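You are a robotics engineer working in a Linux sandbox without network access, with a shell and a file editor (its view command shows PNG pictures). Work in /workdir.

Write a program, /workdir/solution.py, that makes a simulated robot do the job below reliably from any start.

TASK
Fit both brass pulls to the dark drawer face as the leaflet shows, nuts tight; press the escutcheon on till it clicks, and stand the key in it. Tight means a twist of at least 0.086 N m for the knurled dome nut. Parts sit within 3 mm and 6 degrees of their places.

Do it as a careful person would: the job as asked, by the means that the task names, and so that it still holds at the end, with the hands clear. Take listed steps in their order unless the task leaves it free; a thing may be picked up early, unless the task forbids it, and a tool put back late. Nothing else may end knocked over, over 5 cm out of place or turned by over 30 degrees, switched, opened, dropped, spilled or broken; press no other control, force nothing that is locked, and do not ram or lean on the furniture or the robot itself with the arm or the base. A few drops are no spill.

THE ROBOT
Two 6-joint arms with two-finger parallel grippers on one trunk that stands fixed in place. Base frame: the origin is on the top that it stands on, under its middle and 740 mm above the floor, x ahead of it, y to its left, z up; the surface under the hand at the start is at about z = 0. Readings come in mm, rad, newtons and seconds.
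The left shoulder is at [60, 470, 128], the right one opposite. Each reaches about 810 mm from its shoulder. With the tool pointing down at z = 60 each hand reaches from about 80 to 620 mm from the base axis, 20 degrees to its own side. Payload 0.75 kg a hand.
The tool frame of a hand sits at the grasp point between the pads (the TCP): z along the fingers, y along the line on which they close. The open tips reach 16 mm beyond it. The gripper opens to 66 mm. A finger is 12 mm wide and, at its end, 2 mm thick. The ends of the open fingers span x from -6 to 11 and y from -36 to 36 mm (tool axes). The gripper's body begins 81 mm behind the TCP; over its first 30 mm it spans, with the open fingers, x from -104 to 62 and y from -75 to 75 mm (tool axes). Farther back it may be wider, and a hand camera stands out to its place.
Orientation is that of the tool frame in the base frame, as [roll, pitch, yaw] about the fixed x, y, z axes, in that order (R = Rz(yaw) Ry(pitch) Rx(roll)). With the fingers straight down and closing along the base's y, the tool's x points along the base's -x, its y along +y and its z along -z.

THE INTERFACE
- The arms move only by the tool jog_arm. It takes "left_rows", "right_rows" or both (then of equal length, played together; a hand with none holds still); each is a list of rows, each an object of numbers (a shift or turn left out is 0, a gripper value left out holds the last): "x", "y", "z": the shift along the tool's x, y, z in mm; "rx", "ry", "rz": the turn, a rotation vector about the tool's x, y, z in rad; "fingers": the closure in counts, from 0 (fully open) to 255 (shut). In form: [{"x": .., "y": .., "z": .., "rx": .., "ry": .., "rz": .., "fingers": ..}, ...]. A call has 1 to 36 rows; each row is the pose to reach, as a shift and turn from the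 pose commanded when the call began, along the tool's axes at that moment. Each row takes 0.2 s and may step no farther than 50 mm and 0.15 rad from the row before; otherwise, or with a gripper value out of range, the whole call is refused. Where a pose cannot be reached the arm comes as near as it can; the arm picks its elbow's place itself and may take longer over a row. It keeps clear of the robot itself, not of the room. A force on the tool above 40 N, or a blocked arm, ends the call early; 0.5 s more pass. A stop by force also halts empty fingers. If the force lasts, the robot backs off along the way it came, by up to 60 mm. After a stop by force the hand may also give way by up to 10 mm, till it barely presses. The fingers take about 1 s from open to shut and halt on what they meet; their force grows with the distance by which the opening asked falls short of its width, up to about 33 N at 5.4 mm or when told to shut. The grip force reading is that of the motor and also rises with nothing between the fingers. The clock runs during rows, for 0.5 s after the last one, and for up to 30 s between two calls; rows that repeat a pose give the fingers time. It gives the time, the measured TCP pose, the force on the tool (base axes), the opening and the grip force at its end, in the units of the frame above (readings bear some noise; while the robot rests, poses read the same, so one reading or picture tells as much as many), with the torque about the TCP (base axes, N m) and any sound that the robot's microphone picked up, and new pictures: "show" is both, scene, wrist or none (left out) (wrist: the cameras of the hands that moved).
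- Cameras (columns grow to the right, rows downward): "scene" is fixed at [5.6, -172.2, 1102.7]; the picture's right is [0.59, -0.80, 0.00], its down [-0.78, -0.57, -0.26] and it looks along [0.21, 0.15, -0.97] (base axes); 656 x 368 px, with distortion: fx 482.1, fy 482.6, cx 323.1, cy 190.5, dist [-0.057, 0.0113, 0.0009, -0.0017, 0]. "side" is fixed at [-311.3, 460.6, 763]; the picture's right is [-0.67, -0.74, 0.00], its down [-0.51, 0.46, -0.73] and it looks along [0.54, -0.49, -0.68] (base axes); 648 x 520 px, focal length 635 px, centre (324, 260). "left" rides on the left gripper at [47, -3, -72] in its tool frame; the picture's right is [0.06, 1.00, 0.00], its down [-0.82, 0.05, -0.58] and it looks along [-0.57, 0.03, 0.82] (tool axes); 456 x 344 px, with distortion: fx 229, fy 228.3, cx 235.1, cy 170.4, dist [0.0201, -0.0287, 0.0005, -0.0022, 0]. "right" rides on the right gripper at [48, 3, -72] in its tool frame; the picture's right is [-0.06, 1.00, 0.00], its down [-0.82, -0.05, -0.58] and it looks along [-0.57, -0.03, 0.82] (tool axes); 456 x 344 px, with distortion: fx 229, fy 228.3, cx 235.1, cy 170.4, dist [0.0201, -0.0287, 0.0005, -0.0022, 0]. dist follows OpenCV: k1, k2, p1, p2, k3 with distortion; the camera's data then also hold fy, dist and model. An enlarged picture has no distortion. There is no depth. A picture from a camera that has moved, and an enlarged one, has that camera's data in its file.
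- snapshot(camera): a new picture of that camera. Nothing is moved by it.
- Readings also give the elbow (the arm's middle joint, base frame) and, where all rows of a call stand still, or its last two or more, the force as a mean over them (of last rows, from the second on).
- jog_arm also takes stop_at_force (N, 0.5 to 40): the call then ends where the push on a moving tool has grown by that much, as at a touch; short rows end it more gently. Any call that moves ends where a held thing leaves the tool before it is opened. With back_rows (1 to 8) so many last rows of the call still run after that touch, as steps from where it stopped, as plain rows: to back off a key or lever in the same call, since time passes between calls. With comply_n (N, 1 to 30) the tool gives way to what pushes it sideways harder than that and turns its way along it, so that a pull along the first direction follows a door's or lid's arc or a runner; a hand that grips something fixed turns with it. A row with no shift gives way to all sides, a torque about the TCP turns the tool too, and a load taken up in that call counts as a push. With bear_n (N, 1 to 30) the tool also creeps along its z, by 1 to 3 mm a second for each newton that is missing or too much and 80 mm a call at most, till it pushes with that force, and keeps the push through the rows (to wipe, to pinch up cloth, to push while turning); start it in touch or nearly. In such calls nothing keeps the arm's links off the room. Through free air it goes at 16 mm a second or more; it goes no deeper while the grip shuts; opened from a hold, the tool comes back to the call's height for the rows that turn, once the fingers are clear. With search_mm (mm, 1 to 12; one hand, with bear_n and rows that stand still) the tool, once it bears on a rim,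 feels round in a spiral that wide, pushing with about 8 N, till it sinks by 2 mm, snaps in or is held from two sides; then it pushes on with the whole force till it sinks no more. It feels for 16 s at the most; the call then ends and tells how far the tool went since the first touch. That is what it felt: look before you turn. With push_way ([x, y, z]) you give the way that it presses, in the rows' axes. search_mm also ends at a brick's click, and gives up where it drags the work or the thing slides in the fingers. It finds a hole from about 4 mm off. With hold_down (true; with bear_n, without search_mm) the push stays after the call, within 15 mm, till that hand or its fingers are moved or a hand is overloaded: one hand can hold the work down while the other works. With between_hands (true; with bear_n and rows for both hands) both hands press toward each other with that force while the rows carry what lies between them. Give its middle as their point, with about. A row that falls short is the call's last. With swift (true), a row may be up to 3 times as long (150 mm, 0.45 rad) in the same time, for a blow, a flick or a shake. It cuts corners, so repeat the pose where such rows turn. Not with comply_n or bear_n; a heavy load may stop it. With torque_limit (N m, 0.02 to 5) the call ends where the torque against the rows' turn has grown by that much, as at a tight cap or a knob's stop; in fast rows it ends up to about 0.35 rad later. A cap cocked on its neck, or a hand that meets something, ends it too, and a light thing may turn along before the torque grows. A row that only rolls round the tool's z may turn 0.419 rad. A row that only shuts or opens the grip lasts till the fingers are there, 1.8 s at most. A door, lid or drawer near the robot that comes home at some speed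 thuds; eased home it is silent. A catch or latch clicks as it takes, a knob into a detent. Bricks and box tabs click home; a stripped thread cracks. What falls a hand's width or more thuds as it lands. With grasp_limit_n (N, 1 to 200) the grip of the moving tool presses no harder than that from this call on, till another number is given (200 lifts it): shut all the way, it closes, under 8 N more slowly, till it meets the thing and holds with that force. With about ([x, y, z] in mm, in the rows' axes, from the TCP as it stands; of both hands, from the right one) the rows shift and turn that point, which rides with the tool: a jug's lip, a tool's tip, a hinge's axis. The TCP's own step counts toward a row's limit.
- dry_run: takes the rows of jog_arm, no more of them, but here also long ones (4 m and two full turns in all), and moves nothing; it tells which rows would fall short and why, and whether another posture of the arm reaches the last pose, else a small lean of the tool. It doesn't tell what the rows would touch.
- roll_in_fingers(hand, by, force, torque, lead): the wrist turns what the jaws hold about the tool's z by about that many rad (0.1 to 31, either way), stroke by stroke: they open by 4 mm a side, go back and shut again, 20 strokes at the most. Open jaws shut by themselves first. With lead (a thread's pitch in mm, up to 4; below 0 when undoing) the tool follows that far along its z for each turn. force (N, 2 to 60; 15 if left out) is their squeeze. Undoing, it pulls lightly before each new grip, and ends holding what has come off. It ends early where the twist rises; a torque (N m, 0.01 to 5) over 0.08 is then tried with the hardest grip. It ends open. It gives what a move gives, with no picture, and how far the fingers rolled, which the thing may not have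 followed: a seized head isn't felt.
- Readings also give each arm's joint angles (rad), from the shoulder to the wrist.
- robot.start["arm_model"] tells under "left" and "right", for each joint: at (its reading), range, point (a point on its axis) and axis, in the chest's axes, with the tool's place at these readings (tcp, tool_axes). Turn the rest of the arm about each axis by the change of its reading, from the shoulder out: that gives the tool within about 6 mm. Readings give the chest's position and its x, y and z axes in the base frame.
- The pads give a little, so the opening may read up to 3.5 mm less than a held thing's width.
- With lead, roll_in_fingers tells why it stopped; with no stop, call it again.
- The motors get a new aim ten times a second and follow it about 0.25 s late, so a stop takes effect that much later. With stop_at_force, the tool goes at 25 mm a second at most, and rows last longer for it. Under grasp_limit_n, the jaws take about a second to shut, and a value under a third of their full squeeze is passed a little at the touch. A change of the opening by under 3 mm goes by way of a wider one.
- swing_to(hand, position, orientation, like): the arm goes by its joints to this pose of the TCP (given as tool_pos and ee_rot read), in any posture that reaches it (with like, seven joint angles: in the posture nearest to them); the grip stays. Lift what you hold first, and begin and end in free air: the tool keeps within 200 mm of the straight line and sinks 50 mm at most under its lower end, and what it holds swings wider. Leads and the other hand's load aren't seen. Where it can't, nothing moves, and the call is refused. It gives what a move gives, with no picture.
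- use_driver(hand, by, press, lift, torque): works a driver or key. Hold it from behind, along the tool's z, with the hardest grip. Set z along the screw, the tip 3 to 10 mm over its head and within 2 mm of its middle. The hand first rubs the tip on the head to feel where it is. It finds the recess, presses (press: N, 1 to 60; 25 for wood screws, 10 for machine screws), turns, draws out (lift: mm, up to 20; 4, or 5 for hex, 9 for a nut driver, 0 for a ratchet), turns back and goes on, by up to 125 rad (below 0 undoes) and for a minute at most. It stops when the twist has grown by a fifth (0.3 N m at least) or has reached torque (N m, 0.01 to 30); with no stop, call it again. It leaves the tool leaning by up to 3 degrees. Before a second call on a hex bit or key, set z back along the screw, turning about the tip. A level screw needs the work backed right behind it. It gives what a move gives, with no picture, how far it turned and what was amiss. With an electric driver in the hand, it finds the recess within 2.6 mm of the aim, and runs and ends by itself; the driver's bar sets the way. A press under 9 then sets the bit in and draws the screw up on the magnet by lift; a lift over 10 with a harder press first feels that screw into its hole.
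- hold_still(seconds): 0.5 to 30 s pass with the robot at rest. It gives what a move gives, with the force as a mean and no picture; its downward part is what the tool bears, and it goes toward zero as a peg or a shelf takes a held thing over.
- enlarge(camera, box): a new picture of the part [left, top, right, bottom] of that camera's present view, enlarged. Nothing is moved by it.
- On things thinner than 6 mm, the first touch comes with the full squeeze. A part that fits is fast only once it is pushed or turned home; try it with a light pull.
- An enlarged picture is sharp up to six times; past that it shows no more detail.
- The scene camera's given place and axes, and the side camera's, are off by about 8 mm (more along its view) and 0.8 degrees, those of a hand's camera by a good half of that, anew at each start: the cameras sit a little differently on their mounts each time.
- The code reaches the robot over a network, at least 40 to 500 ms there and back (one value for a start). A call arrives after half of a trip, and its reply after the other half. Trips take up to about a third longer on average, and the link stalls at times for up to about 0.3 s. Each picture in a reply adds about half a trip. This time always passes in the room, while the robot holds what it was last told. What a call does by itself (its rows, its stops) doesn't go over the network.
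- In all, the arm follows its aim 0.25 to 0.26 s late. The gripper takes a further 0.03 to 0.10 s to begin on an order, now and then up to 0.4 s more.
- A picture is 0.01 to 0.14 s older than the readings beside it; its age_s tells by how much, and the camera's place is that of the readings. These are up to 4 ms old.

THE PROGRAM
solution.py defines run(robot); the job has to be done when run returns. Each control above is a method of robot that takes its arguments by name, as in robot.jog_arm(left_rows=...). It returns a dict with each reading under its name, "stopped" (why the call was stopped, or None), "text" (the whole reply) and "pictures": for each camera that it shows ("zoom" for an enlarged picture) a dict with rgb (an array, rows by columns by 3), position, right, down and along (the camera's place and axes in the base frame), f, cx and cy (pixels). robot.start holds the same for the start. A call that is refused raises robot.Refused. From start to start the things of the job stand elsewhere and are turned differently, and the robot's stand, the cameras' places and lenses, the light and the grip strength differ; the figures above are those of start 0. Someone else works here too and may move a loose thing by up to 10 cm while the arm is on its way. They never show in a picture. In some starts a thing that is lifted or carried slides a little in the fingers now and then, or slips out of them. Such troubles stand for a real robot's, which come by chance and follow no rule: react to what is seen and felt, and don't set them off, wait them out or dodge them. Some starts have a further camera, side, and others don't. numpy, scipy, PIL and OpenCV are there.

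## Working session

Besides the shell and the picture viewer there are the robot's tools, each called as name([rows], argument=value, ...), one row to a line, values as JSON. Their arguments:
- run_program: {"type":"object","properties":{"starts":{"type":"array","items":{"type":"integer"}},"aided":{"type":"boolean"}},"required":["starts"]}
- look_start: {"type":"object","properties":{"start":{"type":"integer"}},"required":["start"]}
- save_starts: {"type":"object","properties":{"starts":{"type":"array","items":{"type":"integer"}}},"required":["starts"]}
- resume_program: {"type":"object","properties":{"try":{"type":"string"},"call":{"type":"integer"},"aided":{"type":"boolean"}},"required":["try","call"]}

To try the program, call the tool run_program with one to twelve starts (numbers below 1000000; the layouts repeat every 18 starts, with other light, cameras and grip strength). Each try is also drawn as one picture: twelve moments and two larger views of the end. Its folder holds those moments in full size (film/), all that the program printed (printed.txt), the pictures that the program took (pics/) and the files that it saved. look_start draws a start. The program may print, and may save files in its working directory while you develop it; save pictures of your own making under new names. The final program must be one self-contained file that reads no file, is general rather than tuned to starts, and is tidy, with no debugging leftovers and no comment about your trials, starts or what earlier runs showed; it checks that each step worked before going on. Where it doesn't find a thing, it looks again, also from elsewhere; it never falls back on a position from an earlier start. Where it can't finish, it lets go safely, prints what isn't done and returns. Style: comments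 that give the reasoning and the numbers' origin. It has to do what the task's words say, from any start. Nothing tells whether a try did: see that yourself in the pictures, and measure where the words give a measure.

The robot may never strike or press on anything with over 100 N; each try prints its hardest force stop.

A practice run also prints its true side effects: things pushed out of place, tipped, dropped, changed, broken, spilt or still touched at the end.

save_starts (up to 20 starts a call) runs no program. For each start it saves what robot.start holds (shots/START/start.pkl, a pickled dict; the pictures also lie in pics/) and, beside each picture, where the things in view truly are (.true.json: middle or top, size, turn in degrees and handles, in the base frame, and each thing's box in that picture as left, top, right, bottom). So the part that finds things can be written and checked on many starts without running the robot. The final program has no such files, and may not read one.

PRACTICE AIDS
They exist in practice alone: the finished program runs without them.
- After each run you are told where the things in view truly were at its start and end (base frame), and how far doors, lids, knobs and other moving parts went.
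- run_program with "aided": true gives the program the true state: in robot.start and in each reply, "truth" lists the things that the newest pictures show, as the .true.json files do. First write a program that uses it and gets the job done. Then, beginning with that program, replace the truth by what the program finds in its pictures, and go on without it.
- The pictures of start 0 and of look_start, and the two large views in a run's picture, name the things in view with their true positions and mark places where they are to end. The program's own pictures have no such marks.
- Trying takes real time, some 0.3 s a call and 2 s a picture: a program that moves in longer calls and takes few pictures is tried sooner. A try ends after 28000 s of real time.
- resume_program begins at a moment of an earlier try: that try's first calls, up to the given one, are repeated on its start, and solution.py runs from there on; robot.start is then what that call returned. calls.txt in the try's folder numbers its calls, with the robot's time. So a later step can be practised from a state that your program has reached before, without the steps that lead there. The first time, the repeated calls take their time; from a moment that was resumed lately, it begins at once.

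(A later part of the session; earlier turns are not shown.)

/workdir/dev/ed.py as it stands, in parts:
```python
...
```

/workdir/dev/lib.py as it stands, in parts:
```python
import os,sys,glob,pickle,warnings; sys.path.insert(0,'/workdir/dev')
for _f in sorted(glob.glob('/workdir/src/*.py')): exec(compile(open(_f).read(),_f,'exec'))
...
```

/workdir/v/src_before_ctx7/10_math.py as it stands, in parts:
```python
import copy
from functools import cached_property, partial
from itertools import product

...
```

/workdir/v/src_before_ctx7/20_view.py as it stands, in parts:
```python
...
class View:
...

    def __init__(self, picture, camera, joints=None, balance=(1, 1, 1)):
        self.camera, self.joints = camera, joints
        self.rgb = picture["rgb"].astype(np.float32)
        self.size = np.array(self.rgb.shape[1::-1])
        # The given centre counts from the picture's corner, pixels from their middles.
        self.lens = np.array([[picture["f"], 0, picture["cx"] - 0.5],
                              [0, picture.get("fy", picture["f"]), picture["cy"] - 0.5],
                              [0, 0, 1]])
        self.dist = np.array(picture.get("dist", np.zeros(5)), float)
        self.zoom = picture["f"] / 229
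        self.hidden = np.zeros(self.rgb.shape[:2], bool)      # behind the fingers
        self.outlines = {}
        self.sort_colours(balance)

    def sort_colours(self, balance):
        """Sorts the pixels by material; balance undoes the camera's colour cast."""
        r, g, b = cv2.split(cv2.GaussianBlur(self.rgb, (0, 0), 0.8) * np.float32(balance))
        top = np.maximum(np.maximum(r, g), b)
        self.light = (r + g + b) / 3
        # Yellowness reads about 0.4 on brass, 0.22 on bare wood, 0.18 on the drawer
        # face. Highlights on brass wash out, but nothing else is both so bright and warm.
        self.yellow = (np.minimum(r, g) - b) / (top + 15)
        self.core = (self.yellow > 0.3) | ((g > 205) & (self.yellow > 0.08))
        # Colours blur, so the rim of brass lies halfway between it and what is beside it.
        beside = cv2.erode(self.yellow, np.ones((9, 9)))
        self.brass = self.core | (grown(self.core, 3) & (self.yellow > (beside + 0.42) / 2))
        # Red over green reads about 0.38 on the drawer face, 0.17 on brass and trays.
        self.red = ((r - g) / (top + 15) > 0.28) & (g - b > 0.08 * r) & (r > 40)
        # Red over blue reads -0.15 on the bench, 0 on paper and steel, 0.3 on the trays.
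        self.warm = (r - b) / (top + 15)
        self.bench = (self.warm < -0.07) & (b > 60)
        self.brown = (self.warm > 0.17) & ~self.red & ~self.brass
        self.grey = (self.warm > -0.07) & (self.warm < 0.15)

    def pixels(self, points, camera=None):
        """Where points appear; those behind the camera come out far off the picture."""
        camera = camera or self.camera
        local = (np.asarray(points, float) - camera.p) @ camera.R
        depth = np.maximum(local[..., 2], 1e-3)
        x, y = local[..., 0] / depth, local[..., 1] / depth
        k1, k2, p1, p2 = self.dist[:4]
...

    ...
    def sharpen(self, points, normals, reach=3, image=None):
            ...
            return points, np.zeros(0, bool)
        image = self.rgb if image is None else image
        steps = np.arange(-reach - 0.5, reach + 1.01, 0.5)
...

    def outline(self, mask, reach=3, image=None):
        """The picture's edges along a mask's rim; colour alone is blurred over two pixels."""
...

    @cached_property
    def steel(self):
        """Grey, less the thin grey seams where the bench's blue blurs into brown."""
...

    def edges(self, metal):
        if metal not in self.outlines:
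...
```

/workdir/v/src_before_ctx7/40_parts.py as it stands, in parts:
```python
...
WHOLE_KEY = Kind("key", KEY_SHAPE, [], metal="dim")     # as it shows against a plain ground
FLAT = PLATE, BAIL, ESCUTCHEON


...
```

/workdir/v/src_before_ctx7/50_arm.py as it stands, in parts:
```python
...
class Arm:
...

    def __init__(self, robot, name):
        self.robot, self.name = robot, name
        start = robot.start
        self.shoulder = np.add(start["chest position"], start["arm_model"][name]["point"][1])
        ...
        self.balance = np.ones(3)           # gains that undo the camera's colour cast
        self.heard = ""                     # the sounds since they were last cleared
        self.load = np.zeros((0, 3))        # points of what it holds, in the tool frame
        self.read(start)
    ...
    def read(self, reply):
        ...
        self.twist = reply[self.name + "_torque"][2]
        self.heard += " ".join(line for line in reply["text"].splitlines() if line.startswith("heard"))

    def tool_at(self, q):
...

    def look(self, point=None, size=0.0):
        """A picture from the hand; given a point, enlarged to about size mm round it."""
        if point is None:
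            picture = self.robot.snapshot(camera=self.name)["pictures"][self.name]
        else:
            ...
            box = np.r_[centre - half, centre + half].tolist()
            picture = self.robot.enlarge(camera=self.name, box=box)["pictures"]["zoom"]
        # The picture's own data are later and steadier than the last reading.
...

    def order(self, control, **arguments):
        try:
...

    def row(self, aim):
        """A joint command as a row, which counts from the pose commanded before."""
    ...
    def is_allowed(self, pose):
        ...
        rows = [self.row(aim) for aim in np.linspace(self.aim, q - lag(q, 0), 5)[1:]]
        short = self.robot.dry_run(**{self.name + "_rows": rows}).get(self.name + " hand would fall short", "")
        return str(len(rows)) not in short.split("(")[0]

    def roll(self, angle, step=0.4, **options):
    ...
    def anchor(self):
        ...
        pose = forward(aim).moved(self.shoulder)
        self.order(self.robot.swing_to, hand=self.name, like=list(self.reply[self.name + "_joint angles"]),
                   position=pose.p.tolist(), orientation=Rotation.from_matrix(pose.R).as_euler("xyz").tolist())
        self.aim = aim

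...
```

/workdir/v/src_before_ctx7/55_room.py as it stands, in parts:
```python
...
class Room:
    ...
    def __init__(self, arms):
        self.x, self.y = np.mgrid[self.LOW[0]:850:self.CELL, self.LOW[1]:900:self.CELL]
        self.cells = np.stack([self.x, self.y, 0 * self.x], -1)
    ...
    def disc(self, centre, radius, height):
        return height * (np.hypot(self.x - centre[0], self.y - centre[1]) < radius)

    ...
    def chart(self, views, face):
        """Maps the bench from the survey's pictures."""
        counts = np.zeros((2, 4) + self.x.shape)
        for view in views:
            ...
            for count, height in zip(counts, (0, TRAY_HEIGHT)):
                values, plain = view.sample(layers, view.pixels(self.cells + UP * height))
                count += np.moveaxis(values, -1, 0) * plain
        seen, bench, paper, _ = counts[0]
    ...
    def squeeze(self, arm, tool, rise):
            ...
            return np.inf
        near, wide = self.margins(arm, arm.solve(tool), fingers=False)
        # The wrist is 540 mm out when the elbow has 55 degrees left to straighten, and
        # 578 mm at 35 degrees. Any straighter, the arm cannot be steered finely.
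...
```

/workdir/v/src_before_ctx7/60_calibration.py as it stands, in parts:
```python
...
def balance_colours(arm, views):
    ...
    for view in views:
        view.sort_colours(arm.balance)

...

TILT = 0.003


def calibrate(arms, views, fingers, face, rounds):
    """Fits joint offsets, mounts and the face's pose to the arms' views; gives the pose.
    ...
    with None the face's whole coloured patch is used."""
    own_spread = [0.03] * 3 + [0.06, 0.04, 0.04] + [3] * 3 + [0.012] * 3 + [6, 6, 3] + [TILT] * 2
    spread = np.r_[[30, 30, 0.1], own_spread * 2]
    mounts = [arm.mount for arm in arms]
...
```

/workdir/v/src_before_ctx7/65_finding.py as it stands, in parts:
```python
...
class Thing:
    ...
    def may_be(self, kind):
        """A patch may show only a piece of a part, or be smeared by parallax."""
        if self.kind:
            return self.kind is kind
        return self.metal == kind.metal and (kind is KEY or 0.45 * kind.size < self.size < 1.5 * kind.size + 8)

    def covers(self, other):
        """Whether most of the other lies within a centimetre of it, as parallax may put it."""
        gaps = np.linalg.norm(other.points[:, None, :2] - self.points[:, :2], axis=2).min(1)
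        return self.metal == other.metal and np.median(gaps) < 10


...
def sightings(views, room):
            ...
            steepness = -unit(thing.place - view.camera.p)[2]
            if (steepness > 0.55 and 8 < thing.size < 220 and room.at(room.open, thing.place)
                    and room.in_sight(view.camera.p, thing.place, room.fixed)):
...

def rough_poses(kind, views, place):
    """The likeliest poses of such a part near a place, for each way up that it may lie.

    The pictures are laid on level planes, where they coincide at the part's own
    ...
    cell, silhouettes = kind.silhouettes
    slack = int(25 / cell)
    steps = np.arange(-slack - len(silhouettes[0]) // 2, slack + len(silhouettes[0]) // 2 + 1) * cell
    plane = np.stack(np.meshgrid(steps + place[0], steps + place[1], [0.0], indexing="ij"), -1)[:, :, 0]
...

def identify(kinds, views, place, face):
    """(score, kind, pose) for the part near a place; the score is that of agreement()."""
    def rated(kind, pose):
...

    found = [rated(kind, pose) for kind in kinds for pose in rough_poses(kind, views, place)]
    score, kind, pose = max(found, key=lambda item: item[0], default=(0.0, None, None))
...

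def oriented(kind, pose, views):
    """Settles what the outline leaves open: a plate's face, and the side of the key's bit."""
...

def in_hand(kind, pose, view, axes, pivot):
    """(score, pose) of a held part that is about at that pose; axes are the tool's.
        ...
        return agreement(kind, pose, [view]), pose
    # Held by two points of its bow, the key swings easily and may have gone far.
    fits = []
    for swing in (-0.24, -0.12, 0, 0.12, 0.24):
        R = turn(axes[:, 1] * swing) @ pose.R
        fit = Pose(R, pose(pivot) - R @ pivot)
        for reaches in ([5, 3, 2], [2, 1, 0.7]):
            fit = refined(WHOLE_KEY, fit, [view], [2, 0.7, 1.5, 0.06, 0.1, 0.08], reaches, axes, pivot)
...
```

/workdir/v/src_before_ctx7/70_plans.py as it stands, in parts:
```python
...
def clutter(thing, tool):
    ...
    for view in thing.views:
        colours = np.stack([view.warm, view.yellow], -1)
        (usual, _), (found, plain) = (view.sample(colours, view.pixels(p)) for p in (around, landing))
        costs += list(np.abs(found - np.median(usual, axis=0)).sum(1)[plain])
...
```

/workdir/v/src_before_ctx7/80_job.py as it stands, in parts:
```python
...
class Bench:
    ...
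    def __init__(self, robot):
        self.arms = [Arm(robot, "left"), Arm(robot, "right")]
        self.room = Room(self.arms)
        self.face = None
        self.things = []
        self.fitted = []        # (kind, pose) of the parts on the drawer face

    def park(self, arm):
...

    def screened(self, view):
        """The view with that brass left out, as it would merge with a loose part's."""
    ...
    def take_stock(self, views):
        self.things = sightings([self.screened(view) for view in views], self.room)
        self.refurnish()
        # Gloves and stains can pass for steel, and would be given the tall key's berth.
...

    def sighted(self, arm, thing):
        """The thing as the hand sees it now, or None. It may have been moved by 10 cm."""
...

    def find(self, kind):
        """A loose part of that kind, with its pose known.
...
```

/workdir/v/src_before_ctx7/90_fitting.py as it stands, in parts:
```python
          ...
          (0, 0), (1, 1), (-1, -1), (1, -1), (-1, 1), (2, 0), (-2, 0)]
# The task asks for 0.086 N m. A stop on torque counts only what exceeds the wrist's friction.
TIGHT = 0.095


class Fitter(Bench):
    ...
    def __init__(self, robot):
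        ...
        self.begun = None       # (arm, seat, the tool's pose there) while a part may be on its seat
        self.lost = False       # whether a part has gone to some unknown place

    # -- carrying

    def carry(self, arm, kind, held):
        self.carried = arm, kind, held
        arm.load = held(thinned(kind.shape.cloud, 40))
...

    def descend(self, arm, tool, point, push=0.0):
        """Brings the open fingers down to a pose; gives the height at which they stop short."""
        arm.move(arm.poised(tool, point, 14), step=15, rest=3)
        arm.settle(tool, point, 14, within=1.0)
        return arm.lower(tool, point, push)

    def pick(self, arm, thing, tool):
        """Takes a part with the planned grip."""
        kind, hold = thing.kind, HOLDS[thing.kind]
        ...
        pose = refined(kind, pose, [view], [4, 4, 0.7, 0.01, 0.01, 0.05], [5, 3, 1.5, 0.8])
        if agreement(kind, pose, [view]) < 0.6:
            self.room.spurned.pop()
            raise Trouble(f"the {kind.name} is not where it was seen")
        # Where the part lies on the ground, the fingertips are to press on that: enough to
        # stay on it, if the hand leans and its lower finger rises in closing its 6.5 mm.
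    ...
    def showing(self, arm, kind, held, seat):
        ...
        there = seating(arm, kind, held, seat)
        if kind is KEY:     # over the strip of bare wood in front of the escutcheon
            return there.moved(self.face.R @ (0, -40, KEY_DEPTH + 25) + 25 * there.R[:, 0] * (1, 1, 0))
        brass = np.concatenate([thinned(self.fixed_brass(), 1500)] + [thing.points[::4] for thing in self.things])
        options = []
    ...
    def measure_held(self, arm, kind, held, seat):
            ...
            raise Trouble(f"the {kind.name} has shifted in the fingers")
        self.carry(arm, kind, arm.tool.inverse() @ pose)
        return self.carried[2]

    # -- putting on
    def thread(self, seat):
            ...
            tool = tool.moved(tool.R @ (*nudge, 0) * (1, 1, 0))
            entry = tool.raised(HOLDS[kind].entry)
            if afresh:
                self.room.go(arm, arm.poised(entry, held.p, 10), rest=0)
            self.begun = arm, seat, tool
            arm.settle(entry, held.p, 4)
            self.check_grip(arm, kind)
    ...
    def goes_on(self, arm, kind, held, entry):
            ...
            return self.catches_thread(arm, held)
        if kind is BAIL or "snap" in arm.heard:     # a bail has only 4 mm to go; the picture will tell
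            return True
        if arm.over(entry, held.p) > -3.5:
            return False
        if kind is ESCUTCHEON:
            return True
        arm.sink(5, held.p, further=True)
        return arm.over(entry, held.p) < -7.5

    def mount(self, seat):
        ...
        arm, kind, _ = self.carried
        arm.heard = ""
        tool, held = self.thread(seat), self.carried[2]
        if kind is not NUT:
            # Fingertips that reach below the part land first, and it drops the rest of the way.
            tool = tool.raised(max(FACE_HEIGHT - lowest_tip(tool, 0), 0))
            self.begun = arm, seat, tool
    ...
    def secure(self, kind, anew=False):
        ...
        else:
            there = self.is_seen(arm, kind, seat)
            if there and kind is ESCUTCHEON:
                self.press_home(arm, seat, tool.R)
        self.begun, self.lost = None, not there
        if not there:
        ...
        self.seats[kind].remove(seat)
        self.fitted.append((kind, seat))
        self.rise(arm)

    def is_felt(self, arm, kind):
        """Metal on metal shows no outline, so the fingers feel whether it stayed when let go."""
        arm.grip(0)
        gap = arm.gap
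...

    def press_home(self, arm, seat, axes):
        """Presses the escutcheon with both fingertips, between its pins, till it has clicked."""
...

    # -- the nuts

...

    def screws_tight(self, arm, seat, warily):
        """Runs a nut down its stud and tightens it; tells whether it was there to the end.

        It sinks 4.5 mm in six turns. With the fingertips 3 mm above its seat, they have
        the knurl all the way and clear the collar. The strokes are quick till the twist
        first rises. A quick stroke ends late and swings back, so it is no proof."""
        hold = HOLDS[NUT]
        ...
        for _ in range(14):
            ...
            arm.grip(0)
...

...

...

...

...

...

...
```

View /workdir/v/o.png

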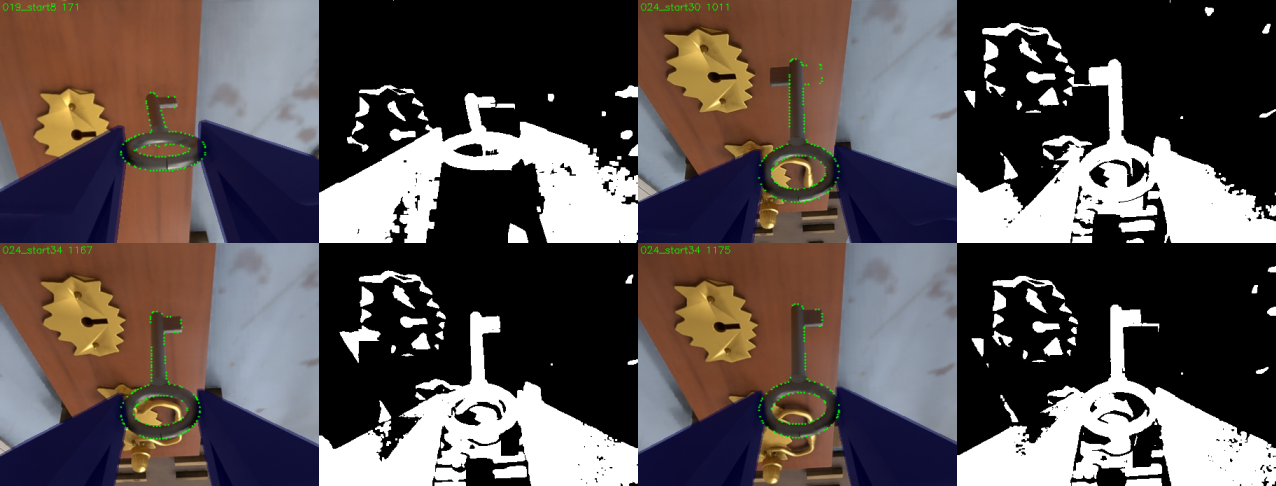

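```bash
cd /workdir && cat > /tmp/e1.py <<'E'
import sys; sys.path.insert(0,'dev')
from ed import *
between('20_view.py','''    def __init__(self, picture, camera, joints=None''','''    def pixels(self''','''    def __init__(self, picture, camera, joints=None, balance=(1, 1, 1)):
        self.camera, self.joints, self.balance = camera, joints, balance
        self.rgb = picture["rgb"]
        self.size = np.array(self.rgb.shape[1::-1])
        # The given centre counts from the picture's corner, pixels from their middles.
        self.lens = np.array([[picture["f"], 0, picture["cx"] - 0.5],
                              [0, picture.get("fy", picture["f"]), picture["cy"] - 0.5],
                              [0, 0, 1]])
        self.dist = np.array(picture.get("dist", np.zeros(5)), float)
        self.zoom = picture["f"] / 229
        self.hidden = np.zeros(self.rgb.shape[:2], bool)      # behind the fingers
        self.outlines = {}

    # -- materials

    def channels(self):
        """Red, green and blue without the camera's colour cast, and a scale for their differences."""
        r, g, b = cv2.split(cv2.GaussianBlur(np.float32(self.rgb), (0, 0), 0.8) * np.float32(self.balance))
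        return r, g, b, np.maximum(np.maximum(r, g), b) + 15

    def yellowness(self):
        """It reads about 0.4 on brass, 0.22 on bare wood, 0.18 on the drawer face."""
        r, g, b, scale = self.channels()
        return (np.minimum(r, g) - b) / scale

    def warmth(self):
        """Red over blue reads -0.15 on the bench, 0 on paper and steel, 0.3 on the trays."""
        r, _, b, scale = self.channels()
        return (r - b) / scale

    @cached_property
    def hues(self):
        return np.stack([self.warmth(), self.yellowness()], -1)

    @cached_property
    def light(self):
        return sum(self.channels()[:3]) / 3

    @cached_property
    def brass(self):
        yellow = self.yellowness()
        # Highlights on brass wash out, but nothing else is both so bright and warm.
        core = (yellow > 0.3) | ((self.channels()[1] > 205) & (yellow > 0.08))
        # Colours blur, so the rim of brass lies halfway between it and what is beside it.
        beside = cv2.erode(yellow, np.ones((9, 9)))
        return core | (grown(core, 3) & (yellow > (beside + 0.42) / 2))

    @cached_property
    def faint_brass(self):
        """Brass in a wide picture, where a wire is too thin to show its full colour."""
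        yellow = self.yellowness()
        stands_out = cv2.morphologyEx(yellow, cv2.MORPH_TOPHAT, np.ones((11, 11)))
        return self.brass | ((stands_out > 0.2) & (yellow > 0.1))

    @cached_property
    def red(self):
        """Red over green reads about 0.38 on the drawer face, 0.17 on brass and trays."""
        r, g, b, scale = self.channels()
        return ((r - g) / scale > 0.28) & (g - b > 0.08 * r) & (r > 40)

    @cached_property
    def bench(self):
        return (self.warmth() < -0.07) & (self.channels()[2] > 60)

    @cached_property
    def brown(self):
        return (self.warmth() > 0.17) & ~self.red & ~self.brass

    @cached_property
    def grey(self):
        return np.abs(self.warmth() - 0.04) < 0.11

    @cached_property
    def steel(self):
        """Grey, less the thin grey seams where the bench's blue blurs into brown."""
        return opened(self.grey, 1 + 2 * int(min(self.zoom, 2)))

    @cached_property
    def dim(self):
        """Steel, and also where it mirrors the ground: in its hue, but half as bright."""
        ground = cv2.morphologyEx(self.light, cv2.MORPH_CLOSE, np.ones((2 * int(10 * self.zoom) + 1,) * 2))
        return self.steel | (self.light < 0.78 * ground)

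    def mask(self, metal):
        return getattr(self, metal)

    # -- places and edges

''')
s=open('src/20_view.py').read()
i=s.index('    @cached_property\n    def steel',s.index('def outline')); j=s.index('    def edges(self')
open('src/20_view.py','w').write(s[:i]+s[j:])
sub('20_view.py','image = self.rgb if image is None else image','image = np.float32(self.rgb) if image is None else image')
sub('60_calibration.py','view.sort_colours(arm.balance)','view.balance = arm.balance')
sub('70_plans.py','''        colours = np.stack([view.warm, view.yellow], -1)
        (usual, _), (found, plain) = (view.sample(colours, view.pixels(p)) for p in (around, landing))''','''        (usual, _), (found, plain) = (view.sample(view.hues, view.pixels(p)) for p in (around, landing))''')
sub('55_room.py','self.x, self.y = np.mgrid[self.LOW[0]:850:self.CELL, self.LOW[1]:900:self.CELL]','self.x, self.y = np.float32(np.mgrid[self.LOW[0]:850:self.CELL, self.LOW[1]:900:self.CELL])')
sub('55_room.py','return height * (np.hypot','return np.float32(height) * (np.hypot')
sub('55_room.py','counts = np.zeros((2, 4) + self.x.shape)','counts = np.zeros((2, 4) + self.x.shape, np.uint8)')
sub('55_room.py','''                values, plain = view.sample(layers, view.pixels(self.cells + UP * height))
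                count += np.moveaxis(values, -1, 0) * plain''','''                pixels = np.concatenate([view.pixels(strip + UP * height) for strip in np.array_split(self.cells, 10)])
                values, plain = view.sample(layers, pixels)
                count += np.moveaxis(values, -1, 0) * plain''')
sub('60_calibration.py','''TILT = 0.003


''','')
sub('60_calibration.py','''    own_spread = [0.03] * 3 + [0.06, 0.04, 0.04] + [3] * 3 + [0.012] * 3 + [6, 6, 3] + [TILT] * 2
''','''    # For each arm: six joints' zeros, the mount's shift and turn, the foot's shift and lean.
    own_spread = [0.03] * 3 + [0.06, 0.04, 0.04] + [3] * 3 + [0.012] * 3 + [6, 6, 3] + [0.003] * 2
''')
E
python /tmp/e1.py && grep -n "\.warm\b\|\.yellow\b\|\.core\b\|sort_colours" src/*.py; python dev/mem.py 024_start25
```

```text
import (100, 100)
init (126, 135)
20 (126, 135) 1
40 (199, 218) 4
60 (199, 218) 4
80 (199, 218) 4
learned (270, 270) 17.243676802 [318.63 -98.44  36.  ] -1.5677307357348245 [array([ 0.52,  0.34, -0.39, -0.66, -1.71,  0.58]), array([ 0.06, -0.01,  0.14,  0.42,  1.49,  2.08])]
```

```bash
cd /workdir && cat > /tmp/e2.py <<'E'
import sys; sys.path.insert(0,'dev')
from ed import *
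# --- hover pose must fit too
sub('55_room.py','''        near, wide = self.margins(arm, arm.solve(tool), fingers=False)
''','''        # Close to its foot, the arm leans farther back toward the wall as the hand rises.
        near, wide = np.min([self.margins(arm, arm.solve(tool.raised(height)), fingers=False)
                             for height in (0, rise + 20)], axis=0)
''')
# --- key side
sub('40_parts.py','''FLAT = PLATE, BAIL, ESCUTCHEON
''','''# The hole for shank and bit in the top of the key's block, which is 17 mm above the key's foot.
KEYWAY = Figure(mirrored([(0, 3.8), (3.8, 3.8), (3.8, -3.8), (1.8, -3.8), (1.8, -10.3), (0, -10.3)]))
ABOUT_FACE = level(0, 0, 0, np.pi)
FLAT = PLATE, BAIL, ESCUTCHEON
''')
between('65_finding.py','def oriented(','def in_hand','''def shows_keyway(pose, views):
    """How well the dark hole in the block's top suits a key that stands so.

    The key leans in it, so the hole may be 3 mm from where the bow puts it."""
    x, y = np.mgrid[-10:10.1:0.5, -16:16.1:0.5]
    pattern = np.float32(np.clip(-KEYWAY(x, y), -0.5, 0.5) * (KEYWAY(x, y) < 2.5))[6:-6, 6:-6]
    darkness = np.zeros(x.shape, np.float32)
    for view in views:
        pixels = view.pixels(pose(np.stack([x, y, np.full(x.shape, 17.0)], -1)))
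        light, plain = view.sample(view.light, pixels)
        plain &= miss_of(KEY.shining[0], pose, view.camera, view.local_rays(pixels)).reshape(x.shape) > 1
        darkness += plain * np.clip(3 - 4 * light / np.median(light), -1, 1)
    return cv2.matchTemplate(darkness, pattern, cv2.TM_CCORR).max()


def oriented(kind, pose, views):
    """Settles what the outline leaves open: a plate's face, and the side of the key's bit."""
    if kind is KEY:
        return max(pose, pose @ ABOUT_FACE, key=lambda either: shows_keyway(either, views))
    return pose @ OVER if kind is PLATE and not shows_lugs(pose, views) else pose


''')
sub('65_finding.py','''    # Held by two points of its bow, the key swings easily and may have gone far.
    fits = []
    for swing in (-0.24, -0.12, 0, 0.12, 0.24):
        R = turn(axes[:, 1] * swing) @ pose.R
''','''    # Held by two points of its bow, the key swings easily and may have gone far.
    # Its bit is now in plain view, which has the last word on which side that is.
    fits = []
    for swing, either in product((-0.24, -0.12, 0, 0.12, 0.24), (pose, pose @ ABOUT_FACE)):
        R = turn(axes[:, 1] * swing) @ either.R
''')
# --- merged parts
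sub('65_finding.py','''        """A patch may show only a piece of a part, or be smeared by parallax."""
        if self.kind:
            return self.kind is kind
        return self.metal == kind.metal and (kind is KEY or 0.45 * kind.size < self.size < 1.5 * kind.size + 8)
''','''        """A patch may show only a piece of a part, be smeared by parallax, or be two parts."""
        if self.kind or self.metal != kind.metal:
            return self.kind is kind
        return kind is KEY or 0.45 * kind.size < self.size < 2 * kind.size + 8

    def gaps(self, other):
        """How far each of the other's points is from it, as seen from above."""
        return np.linalg.norm(other.points[:, None, :2] - self.points[:, :2], axis=2).min(1)
''')
sub('65_finding.py','''        gaps = np.linalg.norm(other.points[:, None, :2] - self.points[:, :2], axis=2).min(1)
        return self.metal == other.metal and np.median(gaps) < 10
''','''        return self.metal == other.metal and np.median(self.gaps(other)) < 10

    def overhangs(self, other):
        return self.kind in FLAT and self.place[2] > other.place[2] + 3 and self.gaps(other).min() < 3
''')
sub('65_finding.py','8 < thing.size < 220','8 < thing.size < 230')
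sub('65_finding.py','''def rough_poses(kind, views, place):
    """The likeliest poses of such a part near a place, for each way up that it may lie.
''','''def rough_poses(kind, views, patch):
    """The likeliest poses of such a part in a patch, for each way up that it may lie.
''')
sub('65_finding.py','''    slack = int(25 / cell)
''','''    place, slack = patch.place, int(max(25, (patch.size - kind.size) / 2 + 12) / cell)
''')
sub('65_finding.py','''def identify(kinds, views, place, face):
    """(score, kind, pose) for the part near a place; the score is that of agreement()."""''','''def identify(kinds, views, patch, face):
    """(score, kind, pose) for the part in a patch; the score is that of agreement()."""''')
sub('65_finding.py','for pose in rough_poses(kind, views, place)]','for pose in rough_poses(kind, views, patch)]')

between('80_job.py','    def screened(self','    def look(self','''    def known_brass(self):
        loose = [thing.pose(thing.kind.shape.cloud) for thing in self.things if thing.pose and thing.metal == "brass"]
        return np.concatenate([self.fixed_brass()] + loose)

    def screened(self, view):
        """The view with the known brass left out, as it would merge with that of a part beside it."""
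        mask = np.zeros(view.hidden.shape, np.uint8)
        points = self.known_brass()
        for pixel, reach in zip(view.pixels(points), np.linalg.norm(points - view.camera.p, axis=1)):
            cv2.circle(mask, np.int32(pixel).tolist(), int(3.8 * view.lens[0, 0] / reach) + 2, 1, -1)
        view.hidden = view.hidden | (mask > 0)
        return view

''')
sub('80_job.py','''        self.things = sightings([self.screened(view) for view in views], self.room)
''','''        self.things = []
        self.things = sightings([self.screened(view) for view in views], self.room)
''')
between('80_job.py','    def sighted(self','    def find(self','''    def sighted(self, view, thing, within):
        """The patches in a wide picture that are near a thing and not known as other things."""
        others = [other for other in self.things if other is not thing and not other.pose]
        return [seen for seen in sightings([view], self.room)
                if seen.metal == thing.metal and length(seen.place - thing.place) < within
                and not any(other.covers(seen) for other in others)]

    def examine(self, thing):
        """Finds out from close by what a thing is and how it lies, or else forgets it."""
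        seen, part = thing, None
        for attempt, tilt in enumerate((0.25 if thing.metal == "steel" else 0.1, 0.4, -0.15)):
            arm, second = self.approach(seen, tilt)
            expected, wide = seen.place, self.look(arm)
            seen = min(self.sighted(wide, thing, 130), default=None,      # it may have been moved by 10 cm
                       key=lambda seen: length(seen.place - thing.place) - seen.size / 2)
            if seen is None:
                if not thing.kind:
                    break
                seen = thing
            elif length(seen.place - expected) < 35:
                field = max(seen.size + 35, 70)
                views = [self.look(arm, seen.place, field)]
                self.room.go(arm, second)
                views.append(self.look(arm, seen.place, field))
                score, kind, pose = identify([kind for kind in HOLDS if seen.may_be(kind)], views, seen, self.face)
                # A neighbour's brass spoils some of a plate's outline, but nothing else fits the rest.
                if score > 0.7 - 0.08 * attempt * (kind is PLATE):
                    part = Thing.known(kind, oriented(kind, pose, views), views)
                    part.next = thing.next
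                    break
        self.things = [other for other in self.things
                       if other is not thing and not (part and part.covers(other) and not other.pose)]
        self.things += [part] if part else []
        # What is left of the patch beside the part is another one that touches it.
        rest = self.sighted(self.screened(wide), seen, seen.size / 2) if part and part.kind is not KEY else []
        self.things += rest
        self.refurnish()
        for other in rest:
            if other in self.things:
                self.examine(other)

''')
# --- sounds
sub('50_arm.py','''    def __init__(self, robot, name):
        self.robot, self.name = robot, name
''','''    def __init__(self, robot, name, sounds):
        self.robot, self.name, self.sounds = robot, name, sounds
''')
sub('50_arm.py','''        self.heard = ""                     # the sounds since they were last cleared
''','''        self.frictions = [0.12]             # what the wrist's roll has read when turning freely, in N m
''')
sub('50_arm.py','''        self.heard += " ".join(line for line in reply["text"].splitlines() if line.startswith("heard"))
''','''
    def ask(self, control, **arguments):
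        """Calls one of the robot's controls, and notes the sounds that it reports."""
        try:
            reply = control(**arguments)
        except self.robot.Refused as refusal:
            raise Trouble(f"the {self.name} arm refused a call: {refusal}") from refusal
        self.sounds += re.findall(r"\\w+", " ".join(re.findall(r"^heard:(.*)", reply["text"], re.MULTILINE)))
        return reply
''')
sub('50_arm.py','self.robot.snapshot(camera=self.name)','self.ask(self.robot.snapshot, camera=self.name)')
sub('50_arm.py','self.robot.enlarge(camera=self.name, box=box)','self.ask(self.robot.enlarge, camera=self.name, box=box)')
between('50_arm.py','    def order(self','    def row(self','''    def jog(self, rows, aim, may_stop=(), **options):
        """Plays rows that end at the joint command aim, and tells whether they were stopped.
        That is trouble, unless the reason has one of the words in may_stop."""
        self.read(self.ask(self.robot.jog_arm, **{self.name + "_rows": rows}, **options))
        stopped = self.reply["stopped"]
        # After a stop the robot holds the measured pose, making up for the sag itself.
        self.aim = self.q - lag(self.q, 0) if stopped else aim
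        if stopped and not any(words in stopped for words in may_stop):
            raise Trouble(f"the {self.name} arm stopped: {stopped}")
        return bool(stopped)

''')
sub('50_arm.py','''        self.order(self.robot.swing_to, hand=self.name, like=list(self.reply[self.name + "_joint angles"]),
                   position=pose.p.tolist(), orientation=Rotation.from_matrix(pose.R).as_euler("xyz").tolist())
''','''        self.read(self.ask(self.robot.swing_to, hand=self.name, position=pose.p.tolist(),
                           orientation=Rotation.from_matrix(pose.R).as_euler("xyz").tolist(),
                           like=list(self.reply[self.name + "_joint angles"])))
''')
sub('50_arm.py','''        short = self.robot.dry_run(**{self.name + "_rows": rows}).get(self.name + " hand would fall short", "")
        return str(len(rows)) not in short.split("(")[0]
''','''        verdict = self.ask(self.robot.dry_run, **{self.name + "_rows": rows})
        return str(len(rows)) not in verdict.get(self.name + " hand would fall short", "").split("(")[0]
''')
sub('10_math.py','import copy\n','import copy\nimport re\n')
sub('80_job.py','''        self.arms = [Arm(robot, "left"), Arm(robot, "right")]
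''','''        self.sounds = []        # all that the microphone has picked up, word by word
        self.arms = [Arm(robot, name, self.sounds) for name in ("left", "right")]
''')
E
python /tmp/e2.py; python - <<'E'
import sys; sys.path.insert(0,'/workdir/dev')
from lib import *
R=stream('/workdir/runs/024_start25/rec.pkl')
seen=set()
for n,kw,r in R:
    if n not in seen: seen.add(n); print(n,[k for k in r if not k.startswith(('left_','right_'))], repr(r.get('text'))[:150])
print(set(r['stopped'].split(':')[1][:60] for n,kw,r in R if r.get('stopped')))
print([l for n,kw,r in R for l in r['text'].splitlines() if 'heard' in l])
E
```

```text
start ['stopped', 'text', 'time_s', 'chest position', 'chest axes', 'pictures', 'arm_model'] 'time_s: 0.0\nleft_tool_pos: [394.4, 468.4, 201.9]\nleft_ee_rot: [3.14, -0.021, 3.135]\nleft_contact_force: [0.5, 0.8, -0.6]\nleft_torque: [0.01, -0.0
swing_to ['stopped', 'text', 'time_s', 'chest position', 'chest axes', 'pictures'] 'time_s: 1.4\nleft_tool_pos: [393.4, 468.6, 202.0]\nleft_ee_rot: [3.14, -0.024, 3.135]\nleft_contact_force: [-2.1, 0.3, -1.9]\nleft_torque: [0.06, -0.
jog_arm ['stopped', 'text', 'time_s', "left joints allow a turn about the tool's z of", 'chest position', 'chest axes', 'pictures'] "time_s: 3.0\nleft_tool_pos: [360.2, 444.1, 241.4]\nleft_ee_rot: [-3.14, -0.166, 3.054]\nleft_contact_force: [-0.5, 0.9, -2.5]\nleft_torque: [0.07, -0
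snapshot ['stopped', 'text', 'taken', 'pictures'] 'taken'
enlarge ['stopped', 'text', '1.96 times; it has an f, cx and cy of its own', 'pictures'] '1.96 times; it has an f, cx and cy of its own'
dry_run ['stopped', 'text', 'right hand would fall short', 'pictures'] "right hand would fall short: row 4 (row 4: the arm would meet the robot's body; short by 12.0 mm and 0.0 rad; no clear posture reaches the last pose 
{' the held thing left the tool; the commanded pose is now the', ' the torque grew by the amount asked; the commanded pose is '}
['heard: snap', 'heard: pop', 'heard: snap']
```

```bash
cd /workdir && cat > /tmp/e3.py <<'E'
import sys; sys.path.insert(0,'dev')
from ed import *
F='90_fitting.py'
sub(F,'''# The task asks for 0.086 N m. A stop on torque counts only what exceeds the wrist's friction.
TIGHT = 0.095
''','''# The twist to give a nut, in N m: the task's 0.086, and twice the reading's scatter of 0.03.
TIGHT = 0.15
ROLLED_OFF = "left the tool"        # the robot's words for a stop at which the pads have lost their hold
''')
sub(F,'''        self.lost = False       # whether a part has gone to some unknown place
''','''        self.lost = False       # whether a part has gone to some unknown place

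    def has_clicked(self):
        """Whether the escutcheon is fast. It snaps as its catch takes, and pops if that lets go."""
        return [sound for sound in self.sounds if sound in ("snap", "pop")][-1:] == ["snap"]
''')
sub(F,'''    def descend(self, arm, tool, point, push=0.0):
        """Brings the open fingers down to a pose; gives the height at which they stop short."""
        arm.move(arm.poised(tool, point, 14), step=15, rest=3)
        arm.settle(tool, point, 14, within=1.0)
        return arm.lower(tool, point, push)
''','''    def descend(self, arm, tool, point, push=0.0):
        """Brings the open fingers down to a pose; gives the height at which they stop short."""
        arm.move(arm.poised(tool, point, 14), step=15, rest=3)
        arm.settle(tool, point, 14, within=1.0)
        short = arm.lower(tool, point, push)
        # Without a push, the shoulder's friction alone may hold it 2 or 3 mm up.
        return arm.lower(tool, point, 1.5) if short > 1.8 and not push else short
''')
sub(F,'''        if agreement(kind, pose, [view]) < 0.6:
            self.room.spurned.pop()
            raise Trouble(f"the {kind.name} is not where it was seen")
''','''        if agreement(kind, pose, [view]) < 0.55:
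            self.room.spurned.pop()
            raise Trouble(f"the {kind.name} is not where it was seen")
        # From above, the key's bow may have hidden the slot for its bit; from here it does not.
        if kind is KEY and oriented(KEY, pose, [view, *thing.views]) is not pose:
            thing.pose, thing.views = pose @ ABOUT_FACE, [view, *thing.views]
            self.room.spurned.pop()
            raise Trouble("the key's bit points the other way")
''')
sub(F,'''        if kind is KEY:     # over the strip of bare wood in front of the escutcheon
            return there.moved(self.face.R @ (0, -40, KEY_DEPTH + 25) + 25 * there.R[:, 0] * (1, 1, 0))
''','''        if kind is KEY:     # against the bare wood in front of the escutcheon
            there = there.raised(KEY_DEPTH + 25)
            eye, middle = there(arm.mount.p), (there @ held)(KEY.middle)
            behind = eye + (middle - eye) * (eye[2] - FACE_HEIGHT) / (eye[2] - middle[2])
            return there.moved(self.face((DICE.uniform(-10, 10), -30, 0)) - behind)
''')
sub(F,'''            entry = tool.raised(HOLDS[kind].entry)
            if afresh:
''','''            entry = tool.raised(HOLDS[kind].entry)
            if afresh:
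                if not arm.reaches(entry):
                    raise Trouble(f"the {kind.name} now sits so that its seat is out of reach")
''')
sub(F,'''        if kind is BAIL or "snap" in arm.heard:     # a bail has only 4 mm to go; the picture will tell
            return True
        if arm.over(entry, held.p) > -3.5:
            return False
        if kind is ESCUTCHEON:
            return True
        arm.sink(5, held.p, further=True)
        return arm.over(entry, held.p) < -7.5
''','''        if kind is BAIL:            # it has only 4 mm to go; the picture will tell
            return True
        if kind is ESCUTCHEON:      # fingertips that reach below it land before it does
            way = min(3.5, lowest_tip(entry, 0) - FACE_HEIGHT - 0.7)
            return self.has_clicked() or arm.over(entry, held.p) < -way
        if arm.over(entry, held.p) > -3.5:
            return False
        arm.sink(5, held.p, further=True)
        return arm.over(entry, held.p) < -7.5
''')
sub(F,'''        arm.heard = ""
        tool, held = self.thread(seat), self.carried[2]
        if kind is not NUT:
''','''        tool, held = self.thread(seat), self.carried[2]
        # Once the escutcheon has clicked, pushing on by its rim would only lever it off again.
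        if kind is not NUT and not (kind is ESCUTCHEON and self.has_clicked()):
''')
sub(F,'''            there = self.is_seen(arm, kind, seat)
            if there and kind is ESCUTCHEON:
                self.press_home(arm, seat, tool.R)
''','''            there = self.is_seen(arm, kind, seat)
''')
sub(F,'''        self.fitted.append((kind, seat))
        self.rise(arm)
''','''        self.fitted.append((kind, seat))
        if kind is KEY:
            self.room.fixed = np.maximum(self.room.fixed, self.room.disc(seat.p, 16, seat(UP * KEY.size)[2]))
            self.refurnish()
        self.rise(arm)
''')
between(F,'    def press_home(','    # -- the nuts','''    def press_home(self):
        """Presses the escutcheon with both fingertips till it clicks.

        17 mm apart, they come down between its pins and to either side of the key."""
        point = HOLDS[ESCUTCHEON].point
        tools = [placed(hand_axes(self.face.yaw + yaw, 0), point, self.face(KEYHOLE + 1.6 * UP))
                 for yaw in (-np.pi / 2, np.pi / 2)]
        arm, tool = min(product(self.arms, tools), key=lambda way: self.room.squeeze(*way, 40))
        self.hover(arm, tool, 17)
        self.descend(arm, tool, point)
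        # The arm gives about 1 mm to the newton, so these are some 8 to 22 N.
        for depth in (8, 16, 22):
            if not self.has_clicked():
                arm.sink(depth, point, further=True)
        arm.relax()
        self.rise(arm)

''')
between(F,'    def screws_tight(','    # -- the whole job','''    def screws_tight(self, arm, seat, warily):
        """Runs a nut down its stud and tightens it; tells whether it was there to the end.

        It sinks 4.5 mm in six turns. With the fingertips 3 mm above its seat, they have
        the knurl all the way and clear the collar. The strokes are quick till the twist
        first rises. A quick stroke ends late and swings back, so it is no proof: the nut
        is tight once it has withstood two slow strokes running, each with a fresh grip."""
        hold = HOLDS[NUT]
        heading = angle_about(UP, X_AXIS, seat.p - arm.shoulder)
        tool = placed(hand_axes(heading + NUT_SWING, 0), hold.point, seat.p + 3 * UP)
        withstood = 0
        for _ in range(16):
            # Fingers that are off the nut's middle would brush it in turning back.
            astray = length((arm.tool(hold.point) - tool(hold.point))[:2]) > 3
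            arm.sink(-15 if astray else -3, hold.point)
            arm.roll(-NUT_SWING - arm.q[5])
            arm.frictions.append(abs(arm.twist))
            if astray:
                arm.anchor()
                self.descend(arm, tool, hold.point)
            arm.settle(tool, hold.point, 0.3, within=0.6 if warily else 1.0)
            arm.grip(0)
            there = hold.holds(arm.gap)
            if there and warily:
                withstood = withstood + 1 if self.withstands(arm) else 0
            elif there:
                warily = arm.roll(NUT_SWING - arm.q[5], 0.3, may_stop=("torque", ROLLED_OFF), torque_limit=0.08)
            self.let_go(arm, hold.release)
            if withstood == 2 or not there:
                return there
        raise Missing("a nut does not come tight")

    def withstands(self, arm):
        """Turns the nut on in small steps, for one stroke at most; tells whether it is tight.

        Past its seat the twist grows by 0.33 N m a radian. The pads hold 0.005 N m for each
        newton of their 21 to 33, so a weak grip gives way short of TIGHT, though beyond what
        the task asks: it slips at a steady twist, or rolls off round the nut."""
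        twists = [0.0] * 4
        while arm.aim[5] < NUT_SWING - 0.2:
            if arm.roll(0.2, 0.1, may_stop=(ROLLED_OFF,)):
                return True
            twists.append(arm.twist - np.median(arm.frictions))
            if twists[-1] > TIGHT or np.mean(twists[-4:]) > 0.08:
                return True
        return False

''')
sub(F,'''        thing = self.find(kind)
        ways = self.ways(thing, square_grips)
        plan = direct_plan(self.room, thing, ways, self.seats[kind])
        if plan:
            _, arm, tool, seat = plan
            self.pick(arm, thing, tool)
            return seat
        ways = ways or self.ways(thing, tipped_grips)
        if not ways:
            self.room.spurned, thing.pose = [], None
            raise Trouble(f"there is no way to take the {kind.name}")
        choices = [(cost, arm, tool.inverse() @ thing.pose) for cost, arm, tool in ways]
        arm, index, place = resting_plan(self.room, self.arms, kind, choices, self.seats[kind])
        self.pick(arm, thing, ways[index][2])
        self.put(place).next = True
        return None
''','''        wanted = self.find(kind)
        # One that reaches over it would be thrown off, so that goes first.
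        thing = next((other for other in self.things if other.pose and other.overhangs(wanted)), wanted)
        ways, seats = self.ways(thing, square_grips), self.seats[thing.kind]
        plan = thing.kind is kind and direct_plan(self.room, thing, ways, seats)
        if plan:
            _, arm, tool, seat = plan
            self.pick(arm, thing, tool)
            return seat
        ways = ways or self.ways(thing, tipped_grips)
        if not ways or kind is KEY:     # which would not stand on the bench
            self.room.spurned, thing.pose = [], None
            raise Trouble(f"there is no way to take the {thing.kind.name}")
        choices = [(cost, arm, tool.inverse() @ thing.pose) for cost, arm, tool in ways]
        arm, index, place = resting_plan(self.room, self.arms, thing.kind, choices, seats)
        self.pick(arm, thing, ways[index][2])
        self.put(place).next = True
        return None
''')
sub(F,'''            self.persist(partial(self.advance, kind), lambda: not seats, 12 + 6 * len(seats))
''','''            self.persist(partial(self.advance, kind), lambda: not seats, 14 + 8 * len(seats))
            if kind in (ESCUTCHEON, KEY) and not self.has_clicked():
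                self.persist(self.press_home, self.has_clicked, 4)
''')
sub(F,'''            print(f"Not done: {kind.name}, {left} of {len(places)}.")
''','''            print(f"Not done: {kind.name}, {left} of {len(places)}.")
    if not fitter.has_clicked():
        print("Not done: the escutcheon has not clicked.")
''')
sub('65_finding.py','''        return self.kind in FLAT and self.place[2] > other.place[2] + 3 and self.gaps(other).min() < 3''','''        return self.kind in FLAT and self.place[2] > other.place[2] + 4 and self.gaps(other).min() < 3''')
E
python /tmp/e3.py; grep -n "heard\|\.order(" src/*.py; sed -n '/def roll/,/def aim_for/p' src/50_arm.py; python - <<'E'
import sys; sys.path.insert(0,'/workdir/dev')
from lib import *
print(KEY.size,KEY.middle,[ (k.name,round(k.size)) for k in HOLDS])
E
```

```text
src/50_arm.py:103:        self.sounds += re.findall(r"\w+", " ".join(re.findall(r"^heard:(.*)", reply["text"], re.MULTILINE)))
    def roll(self, angle, step=0.4, **options):
        """Turns the last joint alone; positive is clockwise with the fingers down."""
        rows = [{"rz": float(a)} for a in np.linspace(0, angle, int(np.ceil(abs(angle) / step)) + 1)[1:]]
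        return self.jog(rows + rows[-1:], self.aim + angle * np.eye(6)[5], **options)

    def aim_for(self, q, way):
59.85918893536731 [ 0.    0.   29.82] [('backplate', 104), ('bail', 78), ('collar', 21), ('nut', 21), ('escutcheon', 53), ('key', 60)]
```

```bash
cd /workdir && grep -c "tightens False" runs/024*/log.txt | tr '\n' ' '; cat > /tmp/e4.py <<'E'
import sys; sys.path.insert(0,'dev')
from ed import *
F='90_fitting.py'
sub(F,'''                if not arm.reaches(entry):
                    raise Trouble(f"the {kind.name} now sits so that its seat is out of reach")
''','')
sub(F,'''        self.carry(arm, kind, arm.tool.inverse() @ pose)
        return self.carried[2]
''','''        before, held = held, arm.tool.inverse() @ pose
        self.carry(arm, kind, held)
        if before.R[:, 1] @ held.R[:, 1] < 0 and self.room.squeeze(arm, seating(arm, kind, held, seat), 30) == np.inf:
            self.stand_key_back()
            raise Trouble("the key's bit points the other way")
        return held

    def stand_key_back(self):
        """Returns the carried key to its block."""
        arm, _, held = self.carried
        self.room.go(arm, self.taken_at.raised(35))
        arm.settle(self.taken_at.raised(20), held.p, 4)
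        arm.lower(self.taken_at, held.p)
        self.let_go(arm, HOLDS[KEY].release)
        self.begun, self.lost = None, True
        arm.move(arm.tool.raised(50))
''')
sub(F,'''        if self.carried:
            arm, _, held = self.carried
            self.room.go(arm, self.taken_at.raised(35))
            arm.settle(self.taken_at.raised(20), held.p, 4)
            arm.lower(self.taken_at, held.p)
            self.let_go(arm, HOLDS[KEY].release)
        for arm in self.arms:
''','''        if self.carried:
            self.stand_key_back()
        for arm in self.arms:
''')
sub(F,'''        for _ in range(16):
            # Fingers that''','''        for stroke in range(18):
            # Fingers that''')
sub(F,'''            if there and warily:
                withstood''','''            if there and (warily or stroke > 7):
                withstood''')
sub(F,'''            if arm.roll(0.2, 0.1, may_stop=(ROLLED_OFF,)):
                return True
''','''            if arm.roll(0.2, 0.1, may_stop=(ROLLED_OFF,)):
                return max(twists[-3:]) > 0.05
''')
E
python /tmp/e4.py; cat dev/t27.py | head -60; cat dev/build.py; python - <<'E'
import re,glob,numpy as np
for f in sorted(glob.glob('/workdir/runs/024*/log.txt')):
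    t=open(f).read(); fw=[float(x) for x in re.findall(r'roll 5\.\d+ q5 2\.\d+ T (\S+) .*gap \S+ \n',t)]; bw=[float(x) for x in re.findall(r'roll -[2-5]\.\d+ q5 \S+ T (\S+)',t)]
    if fw: print(f[-19:-8],len(fw),'%.3f %.3f max %.2f'%(np.mean(fw),np.std(fw),max(fw)),len(bw),'%.3f %.3f'%(np.mean(bw),np.std(bw)))
E
```

```text
runs/024_start20/log.txt:0 runs/024_start21/log.txt:0 runs/024_start22/log.txt:0 runs/024_start25/log.txt:0 runs/024_start29/log.txt:0 runs/024_start30/log.txt:0 runs/024_start34/log.txt:0 runs/024_start35/log.txt:0 # offline planner test: real charts, truth poses, teleporting arms
from lib import *
import lib,time
from truth import things
def tele(s,*poses,**k):
    for p in poses: s.q=np.clip(s.solve(p),LOWEST,HIGHEST)
Arm.move=tele
def true_pose(kind,t,rng):
    yaw=np.radians(t['yaw']); tilt=np.radians(t['tilt']); c=np.array(t['centre'])
    if kind.round: R=turn(UP*rng.uniform(0,6.3))@turn(X_AXIS*tilt)
    else: R=turn(UP*yaw)@turn(Y_AXIS*tilt*(kind is not KEY)*rng.choice([-1,1]))
    return placed(R,kind.middle,c-(UP*2 if kind is PLATE else 0))
def bench_of(name):
    r=Run(name); b=Fitter(Fake(r.start)); b.arms=r.arms; b.face=r.face
    V=[r.view(n) for n in r.V if n<=r.learned_at][:16]; b.room.chart(V,b.face); return r,b
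if __name__=='__main__':
  for name in LOOKS[int(sys.argv[1]):int(sys.argv[2])]:
    r,b=bench_of(name); rng=np.random.default_rng(1); t0=time.time(); G=b.face@level(round((b.face.p[0]-15)/50)*50+15,round(b.face.p[1]/50)*50,36,-np.pi/2).inverse()
    b.things=[Thing.known(NAMES[t['name']],G@true_pose(NAMES[t['name']],t,rng)) for t in things(r.n) if t['name'] in NAMES]; b.refurnish()
    b.seats={kind:[b.face.moved(b.face.R@at) for at in places] for kind,places in SEATS.items()}; print('--',name,b.face.p[:2])
    def go(arm,pose,what):
        try: b.use(arm); b.room.go(arm,pose)
        except Trouble as e: print('[NOWAY %s %s]'%(what,pose.p.round()),end=' '); tele(arm,pose)
    for kind in SEATS:
        for _ in range(14):
            if not b.seats[kind]: break
            th=b.find(kind); ways=ways_to_take(b.room,b.arms,th,square_grips); plan=direct_plan(b.room,th,ways,b.seats[kind])
            if th.pose and not th.next:
                for a in sorted(b.arms,key=lambda a:length(a.shoulder-th.place)):
                    P=viewpoints(b.room,a,th.place,th.size)
                    if P: go(a,P[0],'view'); go(a,P[1],'view'); break
                else: print('[NOVIEW]',end=' ')
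            if plan:
                c,a,tool,seat=plan; go(a,tool,'pick'); b.things.remove(th); b.refurnish(); go(a,seating(a,kind,tool.inverse()@th.pose,seat),'seat'); b.seats[kind].remove(seat); print('%s:%s%.1f'%(kind.name[:2],a.name[0],c)+('(t%.0f)'%(180-tool.tilt*57.3) if kind is KEY else ''),end=' ')
            else:
                ways=ways or ways_to_take(b.room,b.arms,th,tipped_grips)
                try: a,i,place=resting_plan(b.room,b.arms,kind,[(c,a,t.inverse()@th.pose) for c,a,t in ways],b.seats[kind])
                except Trouble as e: print('[%s %s %s]'%(kind.name,th.place.round(),e),end=' '); b.things.remove(th); b.seats[kind].pop(); continue
                tool=ways[i][2]; go(a,tool,'pick'); b.things.remove(th); b.refurnish(); go(a,place,'put'); n=Thing.known(kind,fallen(kind,place@tool.inverse()@th.pose)); n.next=True; b.things.append(n); b.refurnish()
                print('<%s %s t%.0f(%.0f)>%d,%d t%.0f(%.0f)>'%(kind.name[:2],a.name[0],th.pose.tilt*57.3,180-tool.tilt*57.3,*n.place[:2],n.pose.tilt*57.3,180-place.tilt*57.3),end=' ')
    print('%.0fs'%(time.time()-t0),flush=True)
# build.py [extra dev files...] -> solution.py ; with no args builds the final program
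import sys,glob
s=''.join(open(f).read() for f in sorted(glob.glob('/workdir/src/*.py')))
if len(sys.argv)>1:
    for f in ['dev/harness.py']+sys.argv[1:]: s+='\n'+open('/workdir/'+f).read()
open('/workdir/solution.py','w').write(s); compile(s,'solution.py','exec'); print(len(s.splitlines()),'lines')
024_start20 26 0.107 0.044 max 0.28 29 -0.086 0.028
024_start22 28 0.106 0.036 max 0.18 28 -0.084 0.027
024_start25 27 0.119 0.032 max 0.20 29 -0.099 0.019
024_start29 27 0.108 0.027 max 0.16 29 -0.096 0.029
024_start30 24 0.097 0.024 max 0.14 28 -0.092 0.022
024_start34 24 0.096 0.030 max 0.14 28 -0.080 0.025
024_start35 28 0.106 0.032 max 0.17 28 -0.091 0.027
```

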